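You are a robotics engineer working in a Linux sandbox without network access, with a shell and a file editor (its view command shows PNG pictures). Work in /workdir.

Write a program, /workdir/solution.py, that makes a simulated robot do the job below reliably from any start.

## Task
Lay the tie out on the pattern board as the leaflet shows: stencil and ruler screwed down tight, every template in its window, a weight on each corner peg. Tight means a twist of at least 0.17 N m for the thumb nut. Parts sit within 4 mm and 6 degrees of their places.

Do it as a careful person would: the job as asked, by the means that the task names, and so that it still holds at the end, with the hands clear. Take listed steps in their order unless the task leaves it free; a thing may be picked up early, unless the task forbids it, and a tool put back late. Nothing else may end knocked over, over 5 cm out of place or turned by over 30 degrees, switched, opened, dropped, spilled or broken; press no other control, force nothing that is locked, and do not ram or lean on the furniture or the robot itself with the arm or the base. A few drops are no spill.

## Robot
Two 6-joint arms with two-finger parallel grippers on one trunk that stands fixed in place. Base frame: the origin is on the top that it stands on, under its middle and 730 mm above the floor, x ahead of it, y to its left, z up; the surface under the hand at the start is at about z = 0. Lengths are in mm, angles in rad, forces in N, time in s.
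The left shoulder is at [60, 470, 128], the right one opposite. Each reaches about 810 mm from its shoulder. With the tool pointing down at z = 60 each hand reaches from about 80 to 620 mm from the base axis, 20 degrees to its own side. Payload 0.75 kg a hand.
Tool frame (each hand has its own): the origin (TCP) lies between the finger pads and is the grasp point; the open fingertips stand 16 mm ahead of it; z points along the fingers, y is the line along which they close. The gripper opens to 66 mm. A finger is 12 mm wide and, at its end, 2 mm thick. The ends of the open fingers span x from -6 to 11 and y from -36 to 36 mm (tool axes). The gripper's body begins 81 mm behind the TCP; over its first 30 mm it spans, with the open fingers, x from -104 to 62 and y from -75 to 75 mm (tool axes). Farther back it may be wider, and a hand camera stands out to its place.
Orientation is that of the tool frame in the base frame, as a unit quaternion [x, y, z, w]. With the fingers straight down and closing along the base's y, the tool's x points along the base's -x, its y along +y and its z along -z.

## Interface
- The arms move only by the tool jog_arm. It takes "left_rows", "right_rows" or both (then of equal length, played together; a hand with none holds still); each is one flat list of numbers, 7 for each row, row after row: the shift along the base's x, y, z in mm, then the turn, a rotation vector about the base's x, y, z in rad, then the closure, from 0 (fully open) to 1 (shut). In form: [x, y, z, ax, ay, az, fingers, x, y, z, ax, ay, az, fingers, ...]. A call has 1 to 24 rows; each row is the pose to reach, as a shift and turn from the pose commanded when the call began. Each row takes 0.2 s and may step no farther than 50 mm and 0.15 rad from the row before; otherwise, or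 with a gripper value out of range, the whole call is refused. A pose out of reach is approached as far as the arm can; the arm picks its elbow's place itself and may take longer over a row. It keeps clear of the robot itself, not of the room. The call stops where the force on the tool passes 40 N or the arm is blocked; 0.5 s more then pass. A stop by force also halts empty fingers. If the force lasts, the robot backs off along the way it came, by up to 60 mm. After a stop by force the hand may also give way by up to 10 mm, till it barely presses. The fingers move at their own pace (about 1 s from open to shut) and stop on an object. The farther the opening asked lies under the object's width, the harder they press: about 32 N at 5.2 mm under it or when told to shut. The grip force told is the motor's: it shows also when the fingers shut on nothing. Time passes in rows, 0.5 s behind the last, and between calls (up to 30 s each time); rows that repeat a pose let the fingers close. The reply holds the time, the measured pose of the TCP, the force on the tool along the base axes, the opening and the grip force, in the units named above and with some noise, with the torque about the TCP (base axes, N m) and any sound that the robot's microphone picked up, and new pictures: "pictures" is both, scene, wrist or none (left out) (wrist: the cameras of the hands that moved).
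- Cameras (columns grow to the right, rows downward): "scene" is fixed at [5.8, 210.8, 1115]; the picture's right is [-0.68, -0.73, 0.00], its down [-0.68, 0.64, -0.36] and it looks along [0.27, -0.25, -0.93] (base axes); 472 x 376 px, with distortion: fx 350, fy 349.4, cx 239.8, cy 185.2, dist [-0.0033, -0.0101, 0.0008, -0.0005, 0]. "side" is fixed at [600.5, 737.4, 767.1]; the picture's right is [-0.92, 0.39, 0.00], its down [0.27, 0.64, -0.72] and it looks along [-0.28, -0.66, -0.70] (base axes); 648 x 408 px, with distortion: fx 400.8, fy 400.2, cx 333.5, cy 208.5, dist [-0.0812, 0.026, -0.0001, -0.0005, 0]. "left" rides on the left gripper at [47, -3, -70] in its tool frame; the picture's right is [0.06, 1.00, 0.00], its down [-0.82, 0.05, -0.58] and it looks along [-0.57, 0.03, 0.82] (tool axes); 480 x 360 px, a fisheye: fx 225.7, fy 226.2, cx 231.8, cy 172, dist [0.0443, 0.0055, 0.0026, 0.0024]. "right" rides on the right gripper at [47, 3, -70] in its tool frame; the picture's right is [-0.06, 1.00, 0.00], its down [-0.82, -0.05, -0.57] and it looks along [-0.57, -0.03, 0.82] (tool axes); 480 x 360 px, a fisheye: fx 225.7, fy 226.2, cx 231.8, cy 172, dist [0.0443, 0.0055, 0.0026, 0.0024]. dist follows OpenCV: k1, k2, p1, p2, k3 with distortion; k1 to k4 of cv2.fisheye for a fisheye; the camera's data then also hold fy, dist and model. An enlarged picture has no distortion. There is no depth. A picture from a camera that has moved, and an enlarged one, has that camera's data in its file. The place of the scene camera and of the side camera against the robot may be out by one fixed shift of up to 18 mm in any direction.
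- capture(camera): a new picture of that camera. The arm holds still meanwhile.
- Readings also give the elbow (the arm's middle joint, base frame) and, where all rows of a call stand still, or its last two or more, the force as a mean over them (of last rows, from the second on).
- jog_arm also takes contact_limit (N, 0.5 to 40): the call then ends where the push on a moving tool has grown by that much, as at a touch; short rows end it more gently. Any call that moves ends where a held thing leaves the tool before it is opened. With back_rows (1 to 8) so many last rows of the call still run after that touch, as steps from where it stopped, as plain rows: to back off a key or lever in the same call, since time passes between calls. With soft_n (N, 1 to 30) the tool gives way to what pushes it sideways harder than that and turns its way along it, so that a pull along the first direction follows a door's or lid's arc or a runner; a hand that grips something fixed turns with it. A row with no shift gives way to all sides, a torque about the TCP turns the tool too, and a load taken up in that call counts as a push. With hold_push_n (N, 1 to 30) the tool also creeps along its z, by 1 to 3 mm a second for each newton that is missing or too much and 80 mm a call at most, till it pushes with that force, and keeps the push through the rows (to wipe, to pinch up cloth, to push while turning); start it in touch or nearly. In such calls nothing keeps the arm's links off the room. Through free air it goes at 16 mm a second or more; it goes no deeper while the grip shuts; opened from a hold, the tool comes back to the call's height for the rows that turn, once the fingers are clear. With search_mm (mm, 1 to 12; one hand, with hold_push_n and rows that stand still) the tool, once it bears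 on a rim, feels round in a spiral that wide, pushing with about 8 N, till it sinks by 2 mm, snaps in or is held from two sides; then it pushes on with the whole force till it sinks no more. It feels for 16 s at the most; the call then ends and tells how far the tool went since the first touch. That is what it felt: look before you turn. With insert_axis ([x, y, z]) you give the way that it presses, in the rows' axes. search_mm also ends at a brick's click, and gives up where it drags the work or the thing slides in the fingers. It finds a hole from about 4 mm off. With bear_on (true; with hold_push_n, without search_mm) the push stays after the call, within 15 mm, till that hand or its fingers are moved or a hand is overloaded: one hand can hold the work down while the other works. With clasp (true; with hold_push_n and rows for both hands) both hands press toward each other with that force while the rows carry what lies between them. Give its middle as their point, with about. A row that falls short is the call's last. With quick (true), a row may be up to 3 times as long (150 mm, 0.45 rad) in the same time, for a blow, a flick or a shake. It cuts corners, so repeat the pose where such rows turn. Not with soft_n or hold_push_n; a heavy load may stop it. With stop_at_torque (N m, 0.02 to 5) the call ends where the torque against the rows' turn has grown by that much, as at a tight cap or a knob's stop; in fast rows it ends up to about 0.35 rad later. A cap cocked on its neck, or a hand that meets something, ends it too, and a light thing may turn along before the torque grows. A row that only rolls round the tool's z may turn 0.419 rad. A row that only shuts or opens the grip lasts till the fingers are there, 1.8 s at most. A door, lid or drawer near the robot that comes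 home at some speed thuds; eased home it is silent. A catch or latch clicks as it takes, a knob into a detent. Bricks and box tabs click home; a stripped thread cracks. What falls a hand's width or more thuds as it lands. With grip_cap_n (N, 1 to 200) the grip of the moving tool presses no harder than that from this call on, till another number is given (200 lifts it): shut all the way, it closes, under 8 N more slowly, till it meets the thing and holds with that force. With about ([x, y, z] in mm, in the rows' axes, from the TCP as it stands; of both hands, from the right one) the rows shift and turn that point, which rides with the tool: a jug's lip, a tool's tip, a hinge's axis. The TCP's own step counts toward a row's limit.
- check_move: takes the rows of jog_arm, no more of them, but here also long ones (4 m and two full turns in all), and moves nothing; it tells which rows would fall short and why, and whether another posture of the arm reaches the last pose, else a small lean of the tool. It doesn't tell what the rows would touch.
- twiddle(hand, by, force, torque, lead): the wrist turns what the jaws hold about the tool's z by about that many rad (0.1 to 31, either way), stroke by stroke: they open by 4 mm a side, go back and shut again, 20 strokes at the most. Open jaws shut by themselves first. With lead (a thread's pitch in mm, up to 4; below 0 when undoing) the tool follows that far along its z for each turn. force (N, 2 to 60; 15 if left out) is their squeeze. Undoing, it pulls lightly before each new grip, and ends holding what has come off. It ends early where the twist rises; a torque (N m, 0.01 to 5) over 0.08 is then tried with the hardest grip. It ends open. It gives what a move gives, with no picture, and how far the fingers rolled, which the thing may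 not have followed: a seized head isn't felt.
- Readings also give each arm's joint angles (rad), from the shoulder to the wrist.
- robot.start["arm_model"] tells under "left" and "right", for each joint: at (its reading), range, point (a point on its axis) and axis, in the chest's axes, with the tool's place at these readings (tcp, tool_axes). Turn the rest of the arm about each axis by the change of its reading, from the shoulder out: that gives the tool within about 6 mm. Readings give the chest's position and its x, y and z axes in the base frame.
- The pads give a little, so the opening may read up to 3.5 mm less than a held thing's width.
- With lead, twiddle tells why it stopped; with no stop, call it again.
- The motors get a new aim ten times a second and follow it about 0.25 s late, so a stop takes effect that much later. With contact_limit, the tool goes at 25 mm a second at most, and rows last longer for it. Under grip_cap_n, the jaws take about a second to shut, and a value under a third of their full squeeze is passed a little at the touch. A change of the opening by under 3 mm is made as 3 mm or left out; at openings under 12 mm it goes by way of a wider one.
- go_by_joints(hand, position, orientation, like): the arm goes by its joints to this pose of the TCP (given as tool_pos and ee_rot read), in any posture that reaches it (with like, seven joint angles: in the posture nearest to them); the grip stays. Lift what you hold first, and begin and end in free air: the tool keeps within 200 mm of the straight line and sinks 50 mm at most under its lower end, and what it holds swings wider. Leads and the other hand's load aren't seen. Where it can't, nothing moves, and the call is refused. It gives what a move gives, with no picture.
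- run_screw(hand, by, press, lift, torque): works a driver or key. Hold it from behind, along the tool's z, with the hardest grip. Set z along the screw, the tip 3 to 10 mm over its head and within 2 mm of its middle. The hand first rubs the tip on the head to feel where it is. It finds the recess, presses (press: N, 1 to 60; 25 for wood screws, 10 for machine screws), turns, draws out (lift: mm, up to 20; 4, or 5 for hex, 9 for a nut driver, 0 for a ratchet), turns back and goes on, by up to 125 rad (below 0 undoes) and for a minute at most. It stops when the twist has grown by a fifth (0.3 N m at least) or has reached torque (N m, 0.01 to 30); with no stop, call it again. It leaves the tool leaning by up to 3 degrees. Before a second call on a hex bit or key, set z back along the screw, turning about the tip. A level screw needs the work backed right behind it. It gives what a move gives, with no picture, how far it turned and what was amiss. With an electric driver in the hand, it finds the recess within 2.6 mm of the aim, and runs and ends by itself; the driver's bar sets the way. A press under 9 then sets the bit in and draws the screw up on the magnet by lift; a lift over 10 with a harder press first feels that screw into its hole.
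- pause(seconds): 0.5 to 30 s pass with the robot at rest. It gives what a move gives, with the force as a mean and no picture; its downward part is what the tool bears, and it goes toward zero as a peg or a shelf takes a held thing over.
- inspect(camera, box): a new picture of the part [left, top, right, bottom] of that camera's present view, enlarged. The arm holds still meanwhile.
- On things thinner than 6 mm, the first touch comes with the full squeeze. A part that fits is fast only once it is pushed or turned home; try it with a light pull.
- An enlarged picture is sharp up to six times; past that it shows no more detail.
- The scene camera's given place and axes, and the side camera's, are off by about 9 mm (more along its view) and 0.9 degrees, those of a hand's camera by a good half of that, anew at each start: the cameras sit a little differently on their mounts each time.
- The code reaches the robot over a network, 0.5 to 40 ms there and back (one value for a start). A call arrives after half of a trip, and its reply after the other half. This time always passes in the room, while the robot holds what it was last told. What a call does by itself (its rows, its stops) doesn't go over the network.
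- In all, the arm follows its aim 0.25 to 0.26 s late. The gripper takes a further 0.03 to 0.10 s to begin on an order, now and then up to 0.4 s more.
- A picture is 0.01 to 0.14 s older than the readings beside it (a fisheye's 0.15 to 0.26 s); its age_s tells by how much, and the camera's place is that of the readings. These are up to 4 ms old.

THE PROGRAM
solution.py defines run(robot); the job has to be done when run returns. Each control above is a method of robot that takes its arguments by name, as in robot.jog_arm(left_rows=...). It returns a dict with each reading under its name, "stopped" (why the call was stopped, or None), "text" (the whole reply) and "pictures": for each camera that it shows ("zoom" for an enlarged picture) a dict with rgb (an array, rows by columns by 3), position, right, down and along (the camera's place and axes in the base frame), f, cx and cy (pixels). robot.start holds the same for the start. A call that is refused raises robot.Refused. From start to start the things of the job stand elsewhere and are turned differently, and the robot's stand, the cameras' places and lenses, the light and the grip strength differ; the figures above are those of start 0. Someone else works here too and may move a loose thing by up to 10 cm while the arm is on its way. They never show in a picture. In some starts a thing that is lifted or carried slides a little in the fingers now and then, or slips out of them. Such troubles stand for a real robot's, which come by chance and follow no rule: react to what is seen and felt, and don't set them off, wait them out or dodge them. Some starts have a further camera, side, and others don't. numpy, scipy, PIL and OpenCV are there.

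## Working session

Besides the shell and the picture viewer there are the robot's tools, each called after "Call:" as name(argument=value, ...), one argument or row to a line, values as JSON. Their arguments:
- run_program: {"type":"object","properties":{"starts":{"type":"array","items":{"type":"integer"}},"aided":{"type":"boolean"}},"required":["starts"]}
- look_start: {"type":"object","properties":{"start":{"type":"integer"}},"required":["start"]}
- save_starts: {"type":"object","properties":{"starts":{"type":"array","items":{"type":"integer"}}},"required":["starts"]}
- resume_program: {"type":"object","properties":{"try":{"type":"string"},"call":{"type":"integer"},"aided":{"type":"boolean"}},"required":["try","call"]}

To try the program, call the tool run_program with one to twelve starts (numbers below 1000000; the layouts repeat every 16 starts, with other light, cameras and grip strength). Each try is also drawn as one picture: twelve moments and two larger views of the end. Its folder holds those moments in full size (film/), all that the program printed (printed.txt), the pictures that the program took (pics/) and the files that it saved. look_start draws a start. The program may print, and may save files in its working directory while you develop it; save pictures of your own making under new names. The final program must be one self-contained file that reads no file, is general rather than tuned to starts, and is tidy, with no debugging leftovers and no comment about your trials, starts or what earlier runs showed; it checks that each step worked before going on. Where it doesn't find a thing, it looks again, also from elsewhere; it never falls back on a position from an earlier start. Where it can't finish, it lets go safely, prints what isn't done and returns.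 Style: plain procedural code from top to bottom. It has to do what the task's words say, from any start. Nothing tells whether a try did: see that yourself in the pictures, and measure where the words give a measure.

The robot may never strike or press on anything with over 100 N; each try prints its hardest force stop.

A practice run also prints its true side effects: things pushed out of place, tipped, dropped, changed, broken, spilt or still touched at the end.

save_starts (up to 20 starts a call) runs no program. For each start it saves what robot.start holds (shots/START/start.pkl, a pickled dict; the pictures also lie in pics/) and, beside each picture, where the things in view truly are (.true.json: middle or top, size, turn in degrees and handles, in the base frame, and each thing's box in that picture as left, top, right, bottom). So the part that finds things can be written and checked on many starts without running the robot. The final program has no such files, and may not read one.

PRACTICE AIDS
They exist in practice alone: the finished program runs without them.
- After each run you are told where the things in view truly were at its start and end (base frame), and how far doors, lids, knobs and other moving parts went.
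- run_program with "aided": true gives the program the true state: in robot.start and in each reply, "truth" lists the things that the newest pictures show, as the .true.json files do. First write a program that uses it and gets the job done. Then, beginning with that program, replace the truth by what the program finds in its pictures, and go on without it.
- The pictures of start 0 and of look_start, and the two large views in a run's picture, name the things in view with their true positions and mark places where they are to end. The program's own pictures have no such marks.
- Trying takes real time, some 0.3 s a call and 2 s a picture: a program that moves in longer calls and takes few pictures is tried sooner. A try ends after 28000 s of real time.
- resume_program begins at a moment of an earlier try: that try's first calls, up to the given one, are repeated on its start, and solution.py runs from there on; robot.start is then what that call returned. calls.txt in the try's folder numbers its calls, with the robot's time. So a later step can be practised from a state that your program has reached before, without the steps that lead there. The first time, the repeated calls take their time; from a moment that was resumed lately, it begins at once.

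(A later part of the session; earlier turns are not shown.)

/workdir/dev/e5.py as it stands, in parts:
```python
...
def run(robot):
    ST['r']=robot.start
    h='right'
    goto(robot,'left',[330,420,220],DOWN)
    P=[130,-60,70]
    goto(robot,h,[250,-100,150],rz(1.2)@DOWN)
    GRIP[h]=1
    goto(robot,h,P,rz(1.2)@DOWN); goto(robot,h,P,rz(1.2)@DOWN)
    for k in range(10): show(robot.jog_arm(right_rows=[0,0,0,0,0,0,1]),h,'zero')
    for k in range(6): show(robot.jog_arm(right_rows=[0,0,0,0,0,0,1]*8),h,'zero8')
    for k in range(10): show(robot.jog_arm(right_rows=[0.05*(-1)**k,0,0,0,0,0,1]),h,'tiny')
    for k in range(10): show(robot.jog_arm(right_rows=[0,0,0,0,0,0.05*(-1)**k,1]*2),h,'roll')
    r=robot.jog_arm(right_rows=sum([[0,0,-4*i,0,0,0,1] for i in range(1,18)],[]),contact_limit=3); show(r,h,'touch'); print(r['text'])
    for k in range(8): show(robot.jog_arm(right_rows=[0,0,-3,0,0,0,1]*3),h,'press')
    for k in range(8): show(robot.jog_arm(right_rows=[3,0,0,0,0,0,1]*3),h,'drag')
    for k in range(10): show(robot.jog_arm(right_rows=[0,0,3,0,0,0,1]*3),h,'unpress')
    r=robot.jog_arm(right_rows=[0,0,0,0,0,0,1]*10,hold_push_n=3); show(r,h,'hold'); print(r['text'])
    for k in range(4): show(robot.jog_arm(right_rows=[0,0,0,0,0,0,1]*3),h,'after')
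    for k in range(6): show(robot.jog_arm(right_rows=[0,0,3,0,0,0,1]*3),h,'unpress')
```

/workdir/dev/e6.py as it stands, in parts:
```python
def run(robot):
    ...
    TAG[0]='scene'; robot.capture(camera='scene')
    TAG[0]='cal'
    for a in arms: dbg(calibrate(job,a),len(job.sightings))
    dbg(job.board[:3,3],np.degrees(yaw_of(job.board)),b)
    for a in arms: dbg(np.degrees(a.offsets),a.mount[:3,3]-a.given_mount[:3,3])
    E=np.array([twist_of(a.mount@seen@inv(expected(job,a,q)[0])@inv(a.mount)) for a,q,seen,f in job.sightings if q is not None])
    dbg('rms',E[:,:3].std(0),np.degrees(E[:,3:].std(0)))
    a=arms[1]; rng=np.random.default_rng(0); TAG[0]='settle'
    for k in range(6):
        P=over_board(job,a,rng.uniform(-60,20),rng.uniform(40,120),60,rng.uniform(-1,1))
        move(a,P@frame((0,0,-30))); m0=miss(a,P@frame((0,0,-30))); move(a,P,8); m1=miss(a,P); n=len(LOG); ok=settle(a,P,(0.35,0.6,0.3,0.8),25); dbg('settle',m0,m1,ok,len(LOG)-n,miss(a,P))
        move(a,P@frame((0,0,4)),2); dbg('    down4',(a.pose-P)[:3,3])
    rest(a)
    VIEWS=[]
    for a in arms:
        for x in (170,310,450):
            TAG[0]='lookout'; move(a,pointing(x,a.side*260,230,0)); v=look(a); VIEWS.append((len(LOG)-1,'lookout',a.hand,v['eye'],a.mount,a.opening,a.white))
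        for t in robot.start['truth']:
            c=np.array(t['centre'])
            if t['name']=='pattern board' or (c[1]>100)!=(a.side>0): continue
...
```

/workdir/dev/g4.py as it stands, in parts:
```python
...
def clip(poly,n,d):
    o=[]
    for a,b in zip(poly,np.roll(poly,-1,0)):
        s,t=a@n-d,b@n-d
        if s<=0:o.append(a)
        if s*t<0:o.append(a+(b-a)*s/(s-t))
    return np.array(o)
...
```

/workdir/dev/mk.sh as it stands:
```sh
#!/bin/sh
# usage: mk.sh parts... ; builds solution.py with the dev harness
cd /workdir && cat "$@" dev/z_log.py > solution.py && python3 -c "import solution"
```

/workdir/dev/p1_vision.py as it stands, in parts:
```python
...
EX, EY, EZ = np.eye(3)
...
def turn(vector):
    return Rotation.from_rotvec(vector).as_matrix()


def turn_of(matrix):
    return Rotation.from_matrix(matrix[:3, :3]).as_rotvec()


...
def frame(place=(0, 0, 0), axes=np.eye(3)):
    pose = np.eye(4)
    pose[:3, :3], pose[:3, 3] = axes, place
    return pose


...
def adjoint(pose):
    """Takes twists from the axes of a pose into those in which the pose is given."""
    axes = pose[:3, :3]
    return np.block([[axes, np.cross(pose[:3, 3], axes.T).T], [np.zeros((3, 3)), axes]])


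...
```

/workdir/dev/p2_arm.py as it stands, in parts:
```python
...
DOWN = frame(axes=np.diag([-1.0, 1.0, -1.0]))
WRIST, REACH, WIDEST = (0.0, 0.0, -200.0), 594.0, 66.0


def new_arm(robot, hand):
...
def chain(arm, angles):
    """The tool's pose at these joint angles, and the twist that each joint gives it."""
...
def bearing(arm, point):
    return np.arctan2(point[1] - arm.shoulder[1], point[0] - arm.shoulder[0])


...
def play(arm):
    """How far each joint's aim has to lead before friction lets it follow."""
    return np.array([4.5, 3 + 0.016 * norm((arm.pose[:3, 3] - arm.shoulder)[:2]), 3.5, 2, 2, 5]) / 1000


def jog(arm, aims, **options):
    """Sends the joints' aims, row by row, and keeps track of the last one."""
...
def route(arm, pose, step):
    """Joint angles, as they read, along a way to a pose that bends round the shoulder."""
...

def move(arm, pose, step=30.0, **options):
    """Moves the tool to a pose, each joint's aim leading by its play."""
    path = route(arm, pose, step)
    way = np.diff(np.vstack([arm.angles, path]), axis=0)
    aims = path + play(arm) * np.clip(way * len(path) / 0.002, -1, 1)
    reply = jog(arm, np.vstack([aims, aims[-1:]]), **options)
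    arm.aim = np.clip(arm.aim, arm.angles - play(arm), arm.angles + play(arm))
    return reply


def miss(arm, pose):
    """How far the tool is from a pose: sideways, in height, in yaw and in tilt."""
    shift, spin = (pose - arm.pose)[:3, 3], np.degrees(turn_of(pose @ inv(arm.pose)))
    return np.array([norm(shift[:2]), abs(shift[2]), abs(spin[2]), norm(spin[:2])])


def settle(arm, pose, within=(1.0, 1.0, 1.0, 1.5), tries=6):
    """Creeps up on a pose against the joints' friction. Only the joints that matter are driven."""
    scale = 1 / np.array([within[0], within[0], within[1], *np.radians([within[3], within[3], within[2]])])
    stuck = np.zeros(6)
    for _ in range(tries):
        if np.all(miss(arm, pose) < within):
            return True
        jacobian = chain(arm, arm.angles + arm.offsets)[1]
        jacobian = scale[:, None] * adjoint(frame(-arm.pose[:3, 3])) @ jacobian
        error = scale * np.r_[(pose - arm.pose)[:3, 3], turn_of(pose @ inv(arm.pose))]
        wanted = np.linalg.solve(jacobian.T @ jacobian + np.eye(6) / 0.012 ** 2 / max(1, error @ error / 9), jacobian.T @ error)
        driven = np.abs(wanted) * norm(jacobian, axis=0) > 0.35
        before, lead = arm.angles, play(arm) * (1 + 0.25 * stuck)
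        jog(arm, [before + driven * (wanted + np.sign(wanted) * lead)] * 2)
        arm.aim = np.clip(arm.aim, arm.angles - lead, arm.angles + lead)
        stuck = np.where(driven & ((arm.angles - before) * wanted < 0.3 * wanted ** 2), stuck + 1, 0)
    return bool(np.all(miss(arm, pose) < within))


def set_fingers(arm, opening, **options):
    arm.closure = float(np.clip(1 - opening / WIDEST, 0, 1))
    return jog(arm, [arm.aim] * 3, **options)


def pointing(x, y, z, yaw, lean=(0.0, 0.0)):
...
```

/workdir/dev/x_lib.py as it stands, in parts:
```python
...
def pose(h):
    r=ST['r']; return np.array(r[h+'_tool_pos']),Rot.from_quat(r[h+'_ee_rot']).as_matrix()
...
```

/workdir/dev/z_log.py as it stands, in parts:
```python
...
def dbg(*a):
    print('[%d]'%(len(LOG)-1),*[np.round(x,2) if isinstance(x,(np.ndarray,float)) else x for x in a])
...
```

```bash
cd /workdir && python3 - <<'E'
s=open('dev/p2_arm.py').read()
a=s.index("def move(arm"); b=s.index("def set_fingers")
s=s[:a]+'''def move(arm, pose, step=30.0, **options):
    """Moves the tool to a pose, each joint's aim leading by its play."""
    path = route(arm, pose, step)
    way = np.diff(np.vstack([arm.angles, path]), axis=0)
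    aims = path + play(arm) * np.clip(way * len(path) / 0.008, -1, 1)
    reply = jog(arm, np.vstack([aims, aims[-1:]]), **options)
    if not reply['stopped']:
        arm.aim = arm.aim + 0.7 * np.clip(arm.angles - path[-1], -0.03, 0.03)
    return reply


def miss(arm, pose):
    """How far the tool is from a pose: sideways, in height, in yaw and in tilt."""
    shift, spin = (pose - arm.pose)[:3, 3], np.degrees(turn_of(pose @ inv(arm.pose)))
    return np.array([norm(shift[:2]), abs(shift[2]), abs(spin[2]), norm(spin[:2])])


def settle(arm, pose, within=(1.2, 1.5, 1.5, 1.5), tries=8):
    """Closes in on a pose. The joints stick and then jump, so only those are driven that promise to help."""
    if norm((pose - arm.pose)[:3, 3]) > 9 or max(miss(arm, pose)[2:]) > 3:
        move(arm, pose)
    scale = 1 / np.array([within[0], within[0], within[1], *np.radians([within[3], within[3], within[2]])])
    for _ in range(tries):
        if np.all(miss(arm, pose) < within):
            return True
        jacobian = scale[:, None] * adjoint(frame(-arm.pose[:3, 3])) @ chain(arm, arm.angles + arm.offsets)[1]
        error = scale * np.r_[(pose - arm.pose)[:3, 3], turn_of(pose @ inv(arm.pose))]
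        choices = []
        for number in range(1, 64):
            columns = jacobian * (number >> np.arange(6) & 1)
            steps = np.linalg.solve(columns.T @ columns + 100 * np.eye(6), columns.T @ error)
            choices.append((norm(error - columns @ steps) ** 2 + norm(columns * 0.0022) ** 2, number, steps))
        steps = min(choices)[2]
        start, way = arm.angles, np.sign(steps)
        back = start - way * (np.abs(steps) < JUMP) * (JUMP + play(arm))
        jog(arm, [back] * int(np.any(back != start)) + [start + steps + way * play(arm)] * 2)
        arm.aim = arm.aim + 0.5 * (arm.angles - start - steps)
    return bool(np.all(miss(arm, pose) < within))


'''+s[b:]
s=s.replace("WRIST, REACH, WIDEST = (0.0, 0.0, -200.0), 594.0, 66.0\n","WRIST, REACH, WIDEST = (0.0, 0.0, -200.0), 594.0, 66.0\nJUMP = np.array([4, 7, 7, 7, 10, 8]) / 1000  # the least that a stuck joint moves\n")
s=s.replace("3.5, 2, 2, 5]) / 1000","3.5, 2, 3, 5]) / 1000")
open('dev/p2_arm.py','w').write(s)
s=open('dev/e6.py').read()
s=s.replace("for k in range(6):","for k in range(8):").replace("rng.uniform(-60,20),rng.uniform(40,120)","rng.uniform(-60,0),rng.uniform(60,140)").replace("(0.35,0.6,0.3,0.8),25","(0.35,1.2,0.4,1.0),25")
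s=s.replace("move(a,P@frame((0,0,4)),2); dbg('    down4',(a.pose-P)[:3,3])","p0=a.pose; jog(a,[a.angles+np.eye(6)[1]*(play(a)[1]+0.008)]*2); dbg('    down4',turn(-EZ*bearing(a,P[:3,3]))@(a.pose-p0)[:3,3])")
open('dev/e6.py','w').write(s)
E
dev/mk.sh dev/p1_vision.py dev/p2_arm.py dev/e6.py
```

```text
(no output)
```

Call:
run_program(
  starts=[2,7,13,17],
  aided=true,
)

```text
start 2: the program ran to its end; ended at 388 s after 292 calls; force stops 0; side effects: none; picture: runs/012_start2/film.png
truly, at the start (base frame, mm): pattern board middle [395.0, -10.0, 28.0], turned -90.0 degrees; tie stencil middle [334.0, 358.0, 21.0], turned -82.0 degrees; guide ruler middle [230.0, -10.0, 20.0], turned -90.0 degrees; knot template middle [391.0, -337.0, 21.0], turned -70.0 degrees; upper blade template middle [483.0, -268.0, 21.0], turned -110.0 degrees; middle blade template middle [306.0, -381.0, 21.0], turned 81.0 degrees; lower blade template middle [310.0, -260.0, 21.0], turned -100.0 degrees; tip template middle [402.0, -426.0, 21.0], turned 146.0 degrees; collar template middle [474.0, -335.0, 21.0], turned -110.0 degrees; collar template middle [498.0, -424.0, 21.0], turned -149.0 degrees; pattern weight middle [228.0, 175.0, 20.0], turned -90.0 degrees; pattern weight middle [228.0, -195.0, 20.0], turned -90.0 degrees; pattern weight middle [228.0, -285.0, 20.0], turned -90.0 degrees; pattern weight middle [228.0, -375.0, 20.0], turned -90.0 degrees; thumb nut middle [177.0, 364.0, 11.0], turned -17.0 degrees; thumb nut middle [133.0, 351.0, 8.0], turned -48.0 degrees
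truly, at the end (base frame, mm): pattern board middle [395.0, -10.0, 28.0], turned -90.0 degrees; tie stencil middle [334.0, 358.0, 21.0], turned -82.0 degrees; guide ruler middle [230.0, -10.0, 20.0], turned -90.0 degrees; knot template middle [391.0, -337.0, 21.0], turned -70.0 degrees; upper blade template middle [483.0, -268.0, 21.0], turned -110.0 degrees; middle blade template middle [306.0, -381.0, 21.0], turned 81.0 degrees; lower blade template middle [310.0, -260.0, 21.0], turned -100.0 degrees; tip template middle [402.0, -426.0, 21.0], turned 146.0 degrees; collar template middle [474.0, -335.0, 21.0], turned -110.0 degrees; collar template middle [498.0, -424.0, 21.0], turned -149.0 degrees; pattern weight middle [228.0, 175.0, 20.0], turned -90.0 degrees; pattern weight middle [228.0, -195.0, 20.0], turned -90.0 degrees; pattern weight middle [228.0, -285.0, 20.0], turned -90.0 degrees; pattern weight middle [228.0, -375.0, 20.0], turned -90.0 degrees; thumb nut middle [177.0, 364.0, 11.0], turned -17.0 degrees; thumb nut middle [133.0, 351.0, 8.0], turned -48.0 degrees
[47] True 14
[76] True 23
[76] [395.09  -6.85  21.13] 0.32 [395.0, -10.0, 28.0]
[76] [-0.2   0.05  0.41 -0.56  0.38  0.23] [-2.84  2.18  4.18]
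[76] [-0.3   0.02  0.21  1.77 -0.83  1.48] [ 4.74  4.65 -2.2 ]
[76] rms [0.44 0.2  0.2 ] [0.06 0.06 0.06]
[103] settle [2.99 3.69 0.34 1.99] [3.02 1.   0.23 0.23] False 25 [0.45 0.46 0.06 1.33]
[104]     down4 [-0.54 -0.3  -2.12]
[109] settle [1.64 0.38 0.04 2.09] [1.65 2.26 0.   0.76] True 3 [0.18 0.74 0.11 0.74]
[110]     down4 [-0.11 -0.21 -3.61]
[137] settle [2.24 2.5  0.07 1.2 ] [2.58 2.69 0.05 0.53] False 25 [0.73 0.03 0.05 0.6 ]
[138]     down4 [-0.2   0.22 -3.51]
[142] settle [0.79 1.85 0.05 1.68] [1.19 2.49 0.21 0.27] True 2 [0.35 0.95 0.37 0.49]
[143]     down4 [-0.15 -0.   -2.81]
[165] settle [1.2  3.17 0.07 2.2 ] [1.12 2.11 0.28 0.47] True 20 [0.32 0.28 0.09 0.78]
[166]     down4 [-1.11 -0.24 -2.22]
[169] settle [1.17 5.27 0.17 0.66] [0.37 1.87 0.23 0.27] True 1 [0.16 0.98 0.28 0.39]
[170]     down4 [-1.14  0.22 -3.01]
[181] settle [1.62 3.47 0.02 1.54] [2.69 1.43 0.   0.42] True 9 [0.2  0.54 0.   0.74]
[182]     down4 [-0.5  -0.52 -2.82]
[209] settle [3.82 0.25 0.1  2.13] [0.93 1.95 0.19 0.58] False 25 [0.71 0.34 0.3  1.5 ]
[210]     down4 [-1.04 -0.31 -2.23]

start 7: the program ran to its end; ended at 400 s after 311 calls; force stops 0; side effects: none; picture: runs/012_start7/film.png
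truly, at the start (base frame, mm): pattern board middle [395.0, 40.0, 28.0], turned -90.0 degrees; tie stencil middle [385.0, 412.0, 21.0], turned 14.0 degrees; guide ruler middle [230.0, 40.0, 20.0], turned -90.0 degrees; knot template middle [391.0, -287.0, 21.0], turned -70.0 degrees; upper blade template middle [469.0, -212.0, 21.0], turned -105.0 degrees; middle blade template middle [327.0, -411.0, 18.0], turned 121.0 degrees; lower blade template middle [311.0, -233.0, 21.0], turned -153.0 degrees; tip template middle [441.0, -369.0, 21.0], turned -85.0 degrees; collar template middle [488.0, -277.0, 21.0], turned 95.0 degrees; collar template middle [391.0, -215.0, 21.0], turned -75.0 degrees; pattern weight middle [228.0, 225.0, 20.0], turned -90.0 degrees; pattern weight middle [228.0, -145.0, 20.0], turned -90.0 degrees; pattern weight middle [228.0, -235.0, 20.0], turned -90.0 degrees; pattern weight middle [228.0, -325.0, 20.0], turned -90.0 degrees; thumb nut middle [120.0, 219.0, 8.0], turned 52.0 degrees; thumb nut middle [170.0, 353.0, 12.0], turned 85.0 degrees
truly, at the end (base frame, mm): pattern board middle [395.0, 40.0, 28.0], turned -90.0 degrees; tie stencil middle [385.0, 412.0, 21.0], turned 14.0 degrees; guide ruler middle [230.0, 40.0, 20.0], turned -90.0 degrees; knot template middle [391.0, -287.0, 21.0], turned -70.0 degrees; upper blade template middle [469.0, -212.0, 21.0], turned -105.0 degrees; middle blade template middle [327.0, -411.0, 18.0], turned 121.0 degrees; lower blade template middle [311.0, -233.0, 21.0], turned -153.0 degrees; tip template middle [441.0, -369.0, 21.0], turned -85.0 degrees; collar template middle [488.0, -277.0, 21.0], turned 95.0 degrees; collar template middle [391.0, -215.0, 21.0], turned -75.0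 degrees; pattern weight middle [228.0, 225.0, 20.0], turned -90.0 degrees; pattern weight middle [228.0, -145.0, 20.0], turned -90.0 degrees; pattern weight middle [228.0, -235.0, 20.0], turned -90.0 degrees; pattern weight middle [228.0, -325.0, 20.0], turned -90.0 degrees; thumb nut middle [120.0, 219.0, 8.0], turned 52.0 degrees; thumb nut middle [170.0, 353.0, 12.0], turned 85.0 degrees
[47] True 14
[76] True 23
[76] [394.62  35.32  21.14] -0.45 [395.0, 40.0, 28.0]
[76] [-1.41 -0.49  0.87  5.38 -1.77  1.53] [-0.33 -1.79 -0.88]
[76] [-0.45 -0.24  0.91 -0.57  0.57  2.3 ] [-0.91  0.35 -7.79]
[76] rms [0.46 0.17 0.21] [0.05 0.05 0.07]
[103] settle [3.6  4.63 0.03 2.06] [3.13 1.38 0.08 0.45] False 25 [1.78 0.72 0.07 1.84]
[104]     down4 [ 0.25 -0.04 -4.87]
[131] settle [2.48 0.71 0.12 2.82] [1.31 4.95 0.07 1.09] False 25 [0.49 0.4  0.06 1.24]
[132]     down4 [ 1.06  0.39 -1.6 ]
[148] settle [1.22 1.88 0.18 1.48] [1.72 0.81 0.13 0.55] True 14 [0.31 0.45 0.02 0.18]
[149]     down4 [ 0.17  0.41 -3.08]
[176] settle [0.84 0.54 0.01 1.87] [1.13 0.18 0.32 0.49] False 25 [1.55 0.46 0.09 0.48]
[177]     down4 [ 0.62 -0.11 -2.59]
[204] settle [0.7  3.44 0.14 2.44] [2.15 1.49 0.07 0.55] False 25 [0.73 0.7  0.26 0.77]
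[205]     down4 [ 1.14 -0.04  0.08]
[219] settle [2.97 6.4  0.27 1.08] [0.84 4.44 0.14 0.69] True 12 [0.34 0.3  0.22 0.51]
[220]     down4 [ 0.51 -0.36 -1.39]
[227] settle [2.28 2.33 0.36 1.63] [2.55 1.45 0.01 0.55] True 5 [0.18 0.67 0.01 0.75]
[228]     down4 [-2.62  0.03 -7.18]
[232] settle [1.81 0.47 0.24 1.66] [1.49 0.7  0.28 0.42] True 2 [0.32 0.61 0.08 0.74]
[233]     down4 [ 0.6   0.18 -1.1 ]

start 13: the program ran to its end; ended at 363 s after 271 calls; force stops 0; side effects: none; picture: runs/012_start13/film.png
truly, at the start (base frame, mm): pattern board middle [394.0, -6.0, 28.0], turned -91.0 degrees; tie stencil middle [419.0, 373.0, 21.0], turned 85.0 degrees; guide ruler middle [229.0, -3.0, 20.0], turned -91.0 degrees; knot template middle [384.0, -332.0, 21.0], turned -71.0 degrees; upper blade template middle [456.0, -262.0, 21.0], turned 4.0 degrees; middle blade template middle [327.0, -451.0, 20.0], turned -83.0 degrees; lower blade template middle [305.0, -255.0, 21.0], turned -101.0 degrees; tip template middle [410.0, -421.0, 21.0], turned 26.0 degrees; collar template middle [495.0, -330.0, 21.0], turned -2.0 degrees; collar template middle [385.0, -261.0, 21.0], turned -76.0 degrees; pattern weight middle [230.0, 182.0, 20.0], turned -91.0 degrees; pattern weight middle [224.0, -188.0, 20.0], turned -91.0 degrees; pattern weight middle [222.0, -278.0, 20.0], turned -91.0 degrees; pattern weight middle [221.0, -368.0, 20.0], turned -91.0 degrees; thumb nut middle [236.0, 397.0, 17.0], turned -84.0 degrees; thumb nut middle [124.0, 126.0, 8.0], turned -57.0 degrees
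truly, at the end (base frame, mm): pattern board middle [394.0, -6.0, 28.0], turned -91.0 degrees; tie stencil middle [419.0, 373.0, 21.0], turned 85.0 degrees; guide ruler middle [229.0, -3.0, 20.0], turned -91.0 degrees; knot template middle [384.0, -332.0, 21.0], turned -71.0 degrees; upper blade template middle [456.0, -262.0, 21.0], turned 4.0 degrees; middle blade template middle [327.0, -451.0, 20.0], turned -83.0 degrees; lower blade template middle [305.0, -255.0, 21.0], turned -101.0 degrees; tip template middle [410.0, -421.0, 21.0], turned 26.0 degrees; collar template middle [495.0, -330.0, 21.0], turned -2.0 degrees; collar template middle [385.0, -261.0, 21.0], turned -76.0 degrees; pattern weight middle [230.0, 182.0, 20.0], turned -91.0 degrees; pattern weight middle [224.0, -188.0, 20.0], turned -91.0 degrees; pattern weight middle [222.0, -278.0, 20.0], turned -91.0 degrees; pattern weight middle [221.0, -368.0, 20.0], turned -91.0 degrees; thumb nut middle [236.0, 397.0, 17.0], turned -84.0 degrees; thumb nut middle [124.0, 126.0, 8.0], turned -57.0 degrees
[47] True 14
[76] True 23
[76] [392.51  -2.43  21.26] -0.19 [394.0, -6.0, 28.0]
[76] [-0.75  0.07 -0.11  0.77  2.15  1.44] [ 1.08 -1.24  0.48]
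[76] [ 0.53  0.08  0.19 -0.09 -1.14 -1.91] [-4.97  1.17  4.53]
[76] rms [0.42 0.27 0.29] [0.07 0.08 0.09]
[85] settle [4.35 6.84 0.07 1.7 ] [2.29 1.56 0.22 0.26] True 7 [0.24 0.61 0.1  0.86]
[86]     down4 [ 0.29  0.11 -2.51]
[113] settle [4.53 3.26 0.28 2.52] [2.43 7.66 0.08 0.66] True 25 [0.31 0.16 0.27 0.77]
[114]     down4 [-1.39  0.43 -4.03]
[117] settle [3.11 3.98 0.12 1.32] [2.41 1.41 0.03 0.5 ] True 1 [0.2  0.26 0.03 0.58]
[118]     down4 [-0.17 -0.28 -3.31]
[126] settle [1.08 1.81 0.06 1.72] [2.2  1.58 0.18 0.31] True 6 [0.24 0.32 0.14 0.76]
[127]     down4 [-1.28 -0.13 -1.32]
[154] settle [1.49 1.05 0.2  2.39] [2.25 3.03 0.1  0.66] False 25 [0.36 0.52 0.16 1.23]
[155]     down4 [-0.29  0.03 -3.93]
[162] settle [2.37 4.57 0.24 0.91] [1.4  1.5  0.01 0.26] True 5 [0.2  0.49 0.13 0.69]
[163]     down4 [ 0.14  0.13 -2.81]
[169] settle [1.6  2.05 0.15 1.59] [1.72 1.85 0.35 0.56] True 4 [0.34 0.18 0.19 0.51]
[170]     down4 [-0.31 -0.11 -2.92]
[190] settle [2.53 0.86 0.2  1.97] [2.14 0.07 0.26 0.15] True 18 [0.19 0.53 0.05 0.81]
[191]     down4 [-0.56  0.2  -5.04]

start 17: the program ran to its end; ended at 339 s after 253 calls; force stops 0; side effects: none; picture: runs/012_start17/film.png
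truly, at the start (base frame, mm): pattern board middle [395.0, -10.0, 28.0], turned -90.0 degrees; tie stencil middle [409.0, 354.0, 21.0], turned -15.0 degrees; guide ruler middle [230.0, -10.0, 20.0], turned -90.0 degrees; knot template middle [396.0, -434.0, 21.0], turned -3.0 degrees; upper blade template middle [520.0, -265.0, 20.0], turned 155.0 degrees; middle blade template middle [315.0, -434.0, 21.0], turned 2.0 degrees; lower blade template middle [310.0, -260.0, 21.0], turned -100.0 degrees; tip template middle [470.0, -433.0, 21.0], turned 161.0 degrees; collar template middle [502.0, -349.0, 21.0], turned 5.0 degrees; collar template middle [394.0, -299.0, 21.0], turned -126.0 degrees; pattern weight middle [228.0, 175.0, 20.0], turned -90.0 degrees; pattern weight middle [228.0, -195.0, 20.0], turned -90.0 degrees; pattern weight middle [228.0, -285.0, 20.0], turned -90.0 degrees; pattern weight middle [228.0, -375.0, 20.0], turned -90.0 degrees; thumb nut middle [103.0, 111.0, 8.0], turned 139.0 degrees; thumb nut middle [237.0, 376.0, 17.0], turned -104.0 degrees
truly, at the end (base frame, mm): pattern board middle [395.0, -10.0, 28.0], turned -90.0 degrees; tie stencil middle [409.0, 354.0, 21.0], turned -15.0 degrees; guide ruler middle [230.0, -10.0, 20.0], turned -90.0 degrees; knot template middle [396.0, -434.0, 21.0], turned -3.0 degrees; upper blade template middle [520.0, -265.0, 20.0], turned 155.0 degrees; middle blade template middle [315.0, -434.0, 21.0], turned 2.0 degrees; lower blade template middle [310.0, -260.0, 21.0], turned -100.0 degrees; tip template middle [470.0, -433.0, 21.0], turned 161.0 degrees; collar template middle [502.0, -349.0, 21.0], turned 5.0 degrees; collar template middle [394.0, -299.0, 21.0], turned -126.0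 degrees; pattern weight middle [228.0, 175.0, 20.0], turned -90.0 degrees; pattern weight middle [228.0, -195.0, 20.0], turned -90.0 degrees; pattern weight middle [228.0, -285.0, 20.0], turned -90.0 degrees; pattern weight middle [228.0, -375.0, 20.0], turned -90.0 degrees; thumb nut middle [103.0, 111.0, 8.0], turned 139.0 degrees; thumb nut middle [237.0, 376.0, 17.0], turned -104.0 degrees
[47] True 14
[76] True 23
[76] [389.24 -10.51  21.11] -0.21 [395.0, -10.0, 28.0]
[76] [-0.07  0.22  0.15  0.64  1.18  0.29] [ 0.56 -2.04 -9.72]
[76] [-1.36 -0.32  0.82  3.03  1.44  2.3 ] [-5.99  0.48 13.95]
[76] rms [0.44 0.21 0.2 ] [0.07 0.07 0.06]
[96] settle [3.31 2.54 0.18 1.83] [2.3  0.91 0.04 0.36] True 18 [0.01 0.73 0.12 0.84]
[97]     down4 [-0.82  0.38 -2.94]
[103] settle [2.4  2.24 0.09 1.98] [0.56 1.95 0.02 0.78] True 4 [0.17 0.44 0.01 0.89]
[104]     down4 [ 0.03 -0.24 -0.82]
[108] settle [2.39 0.65 0.03 1.1 ] [2.44 2.13 0.29 0.67] True 2 [0.17 0.76 0.22 0.5 ]
[109]     down4 [-1.85  0.3  -5.16]
[117] settle [2.67 2.15 0.02 1.81] [2.89 2.01 0.29 0.4 ] True 6 [0.3  0.36 0.28 0.47]
[118]     down4 [-0.01 -0.14 -1.18]
[145] settle [1.81 3.02 0.35 2.36] [0.26 1.82 0.07 0.6 ] False 25 [1.25 1.09 0.06 1.12]
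[146]     down4 [ 0.46 -0.27 -2.38]
[154] settle [2.23 5.1  0.01 0.65] [1.52 3.56 0.12 0.51] True 6 [0.35 0.92 0.03 0.61]
[155]     down4 [-0.71  0.7  -1.16]
[163] settle [2.8  3.3  0.33 1.73] [2.37 1.71 0.08 0.54] True 6 [0.24 0.59 0.07 0.38]
[164]     down4 [-0.44 -0.44 -3.25]
[171] settle [2.72 1.7  0.12 1.88] [1.18 0.28 0.15 0.52] True 5 [0.28 0.53 0.05 1.  ]
[172]     down4 [-0.11  0.66 -2.33]
```

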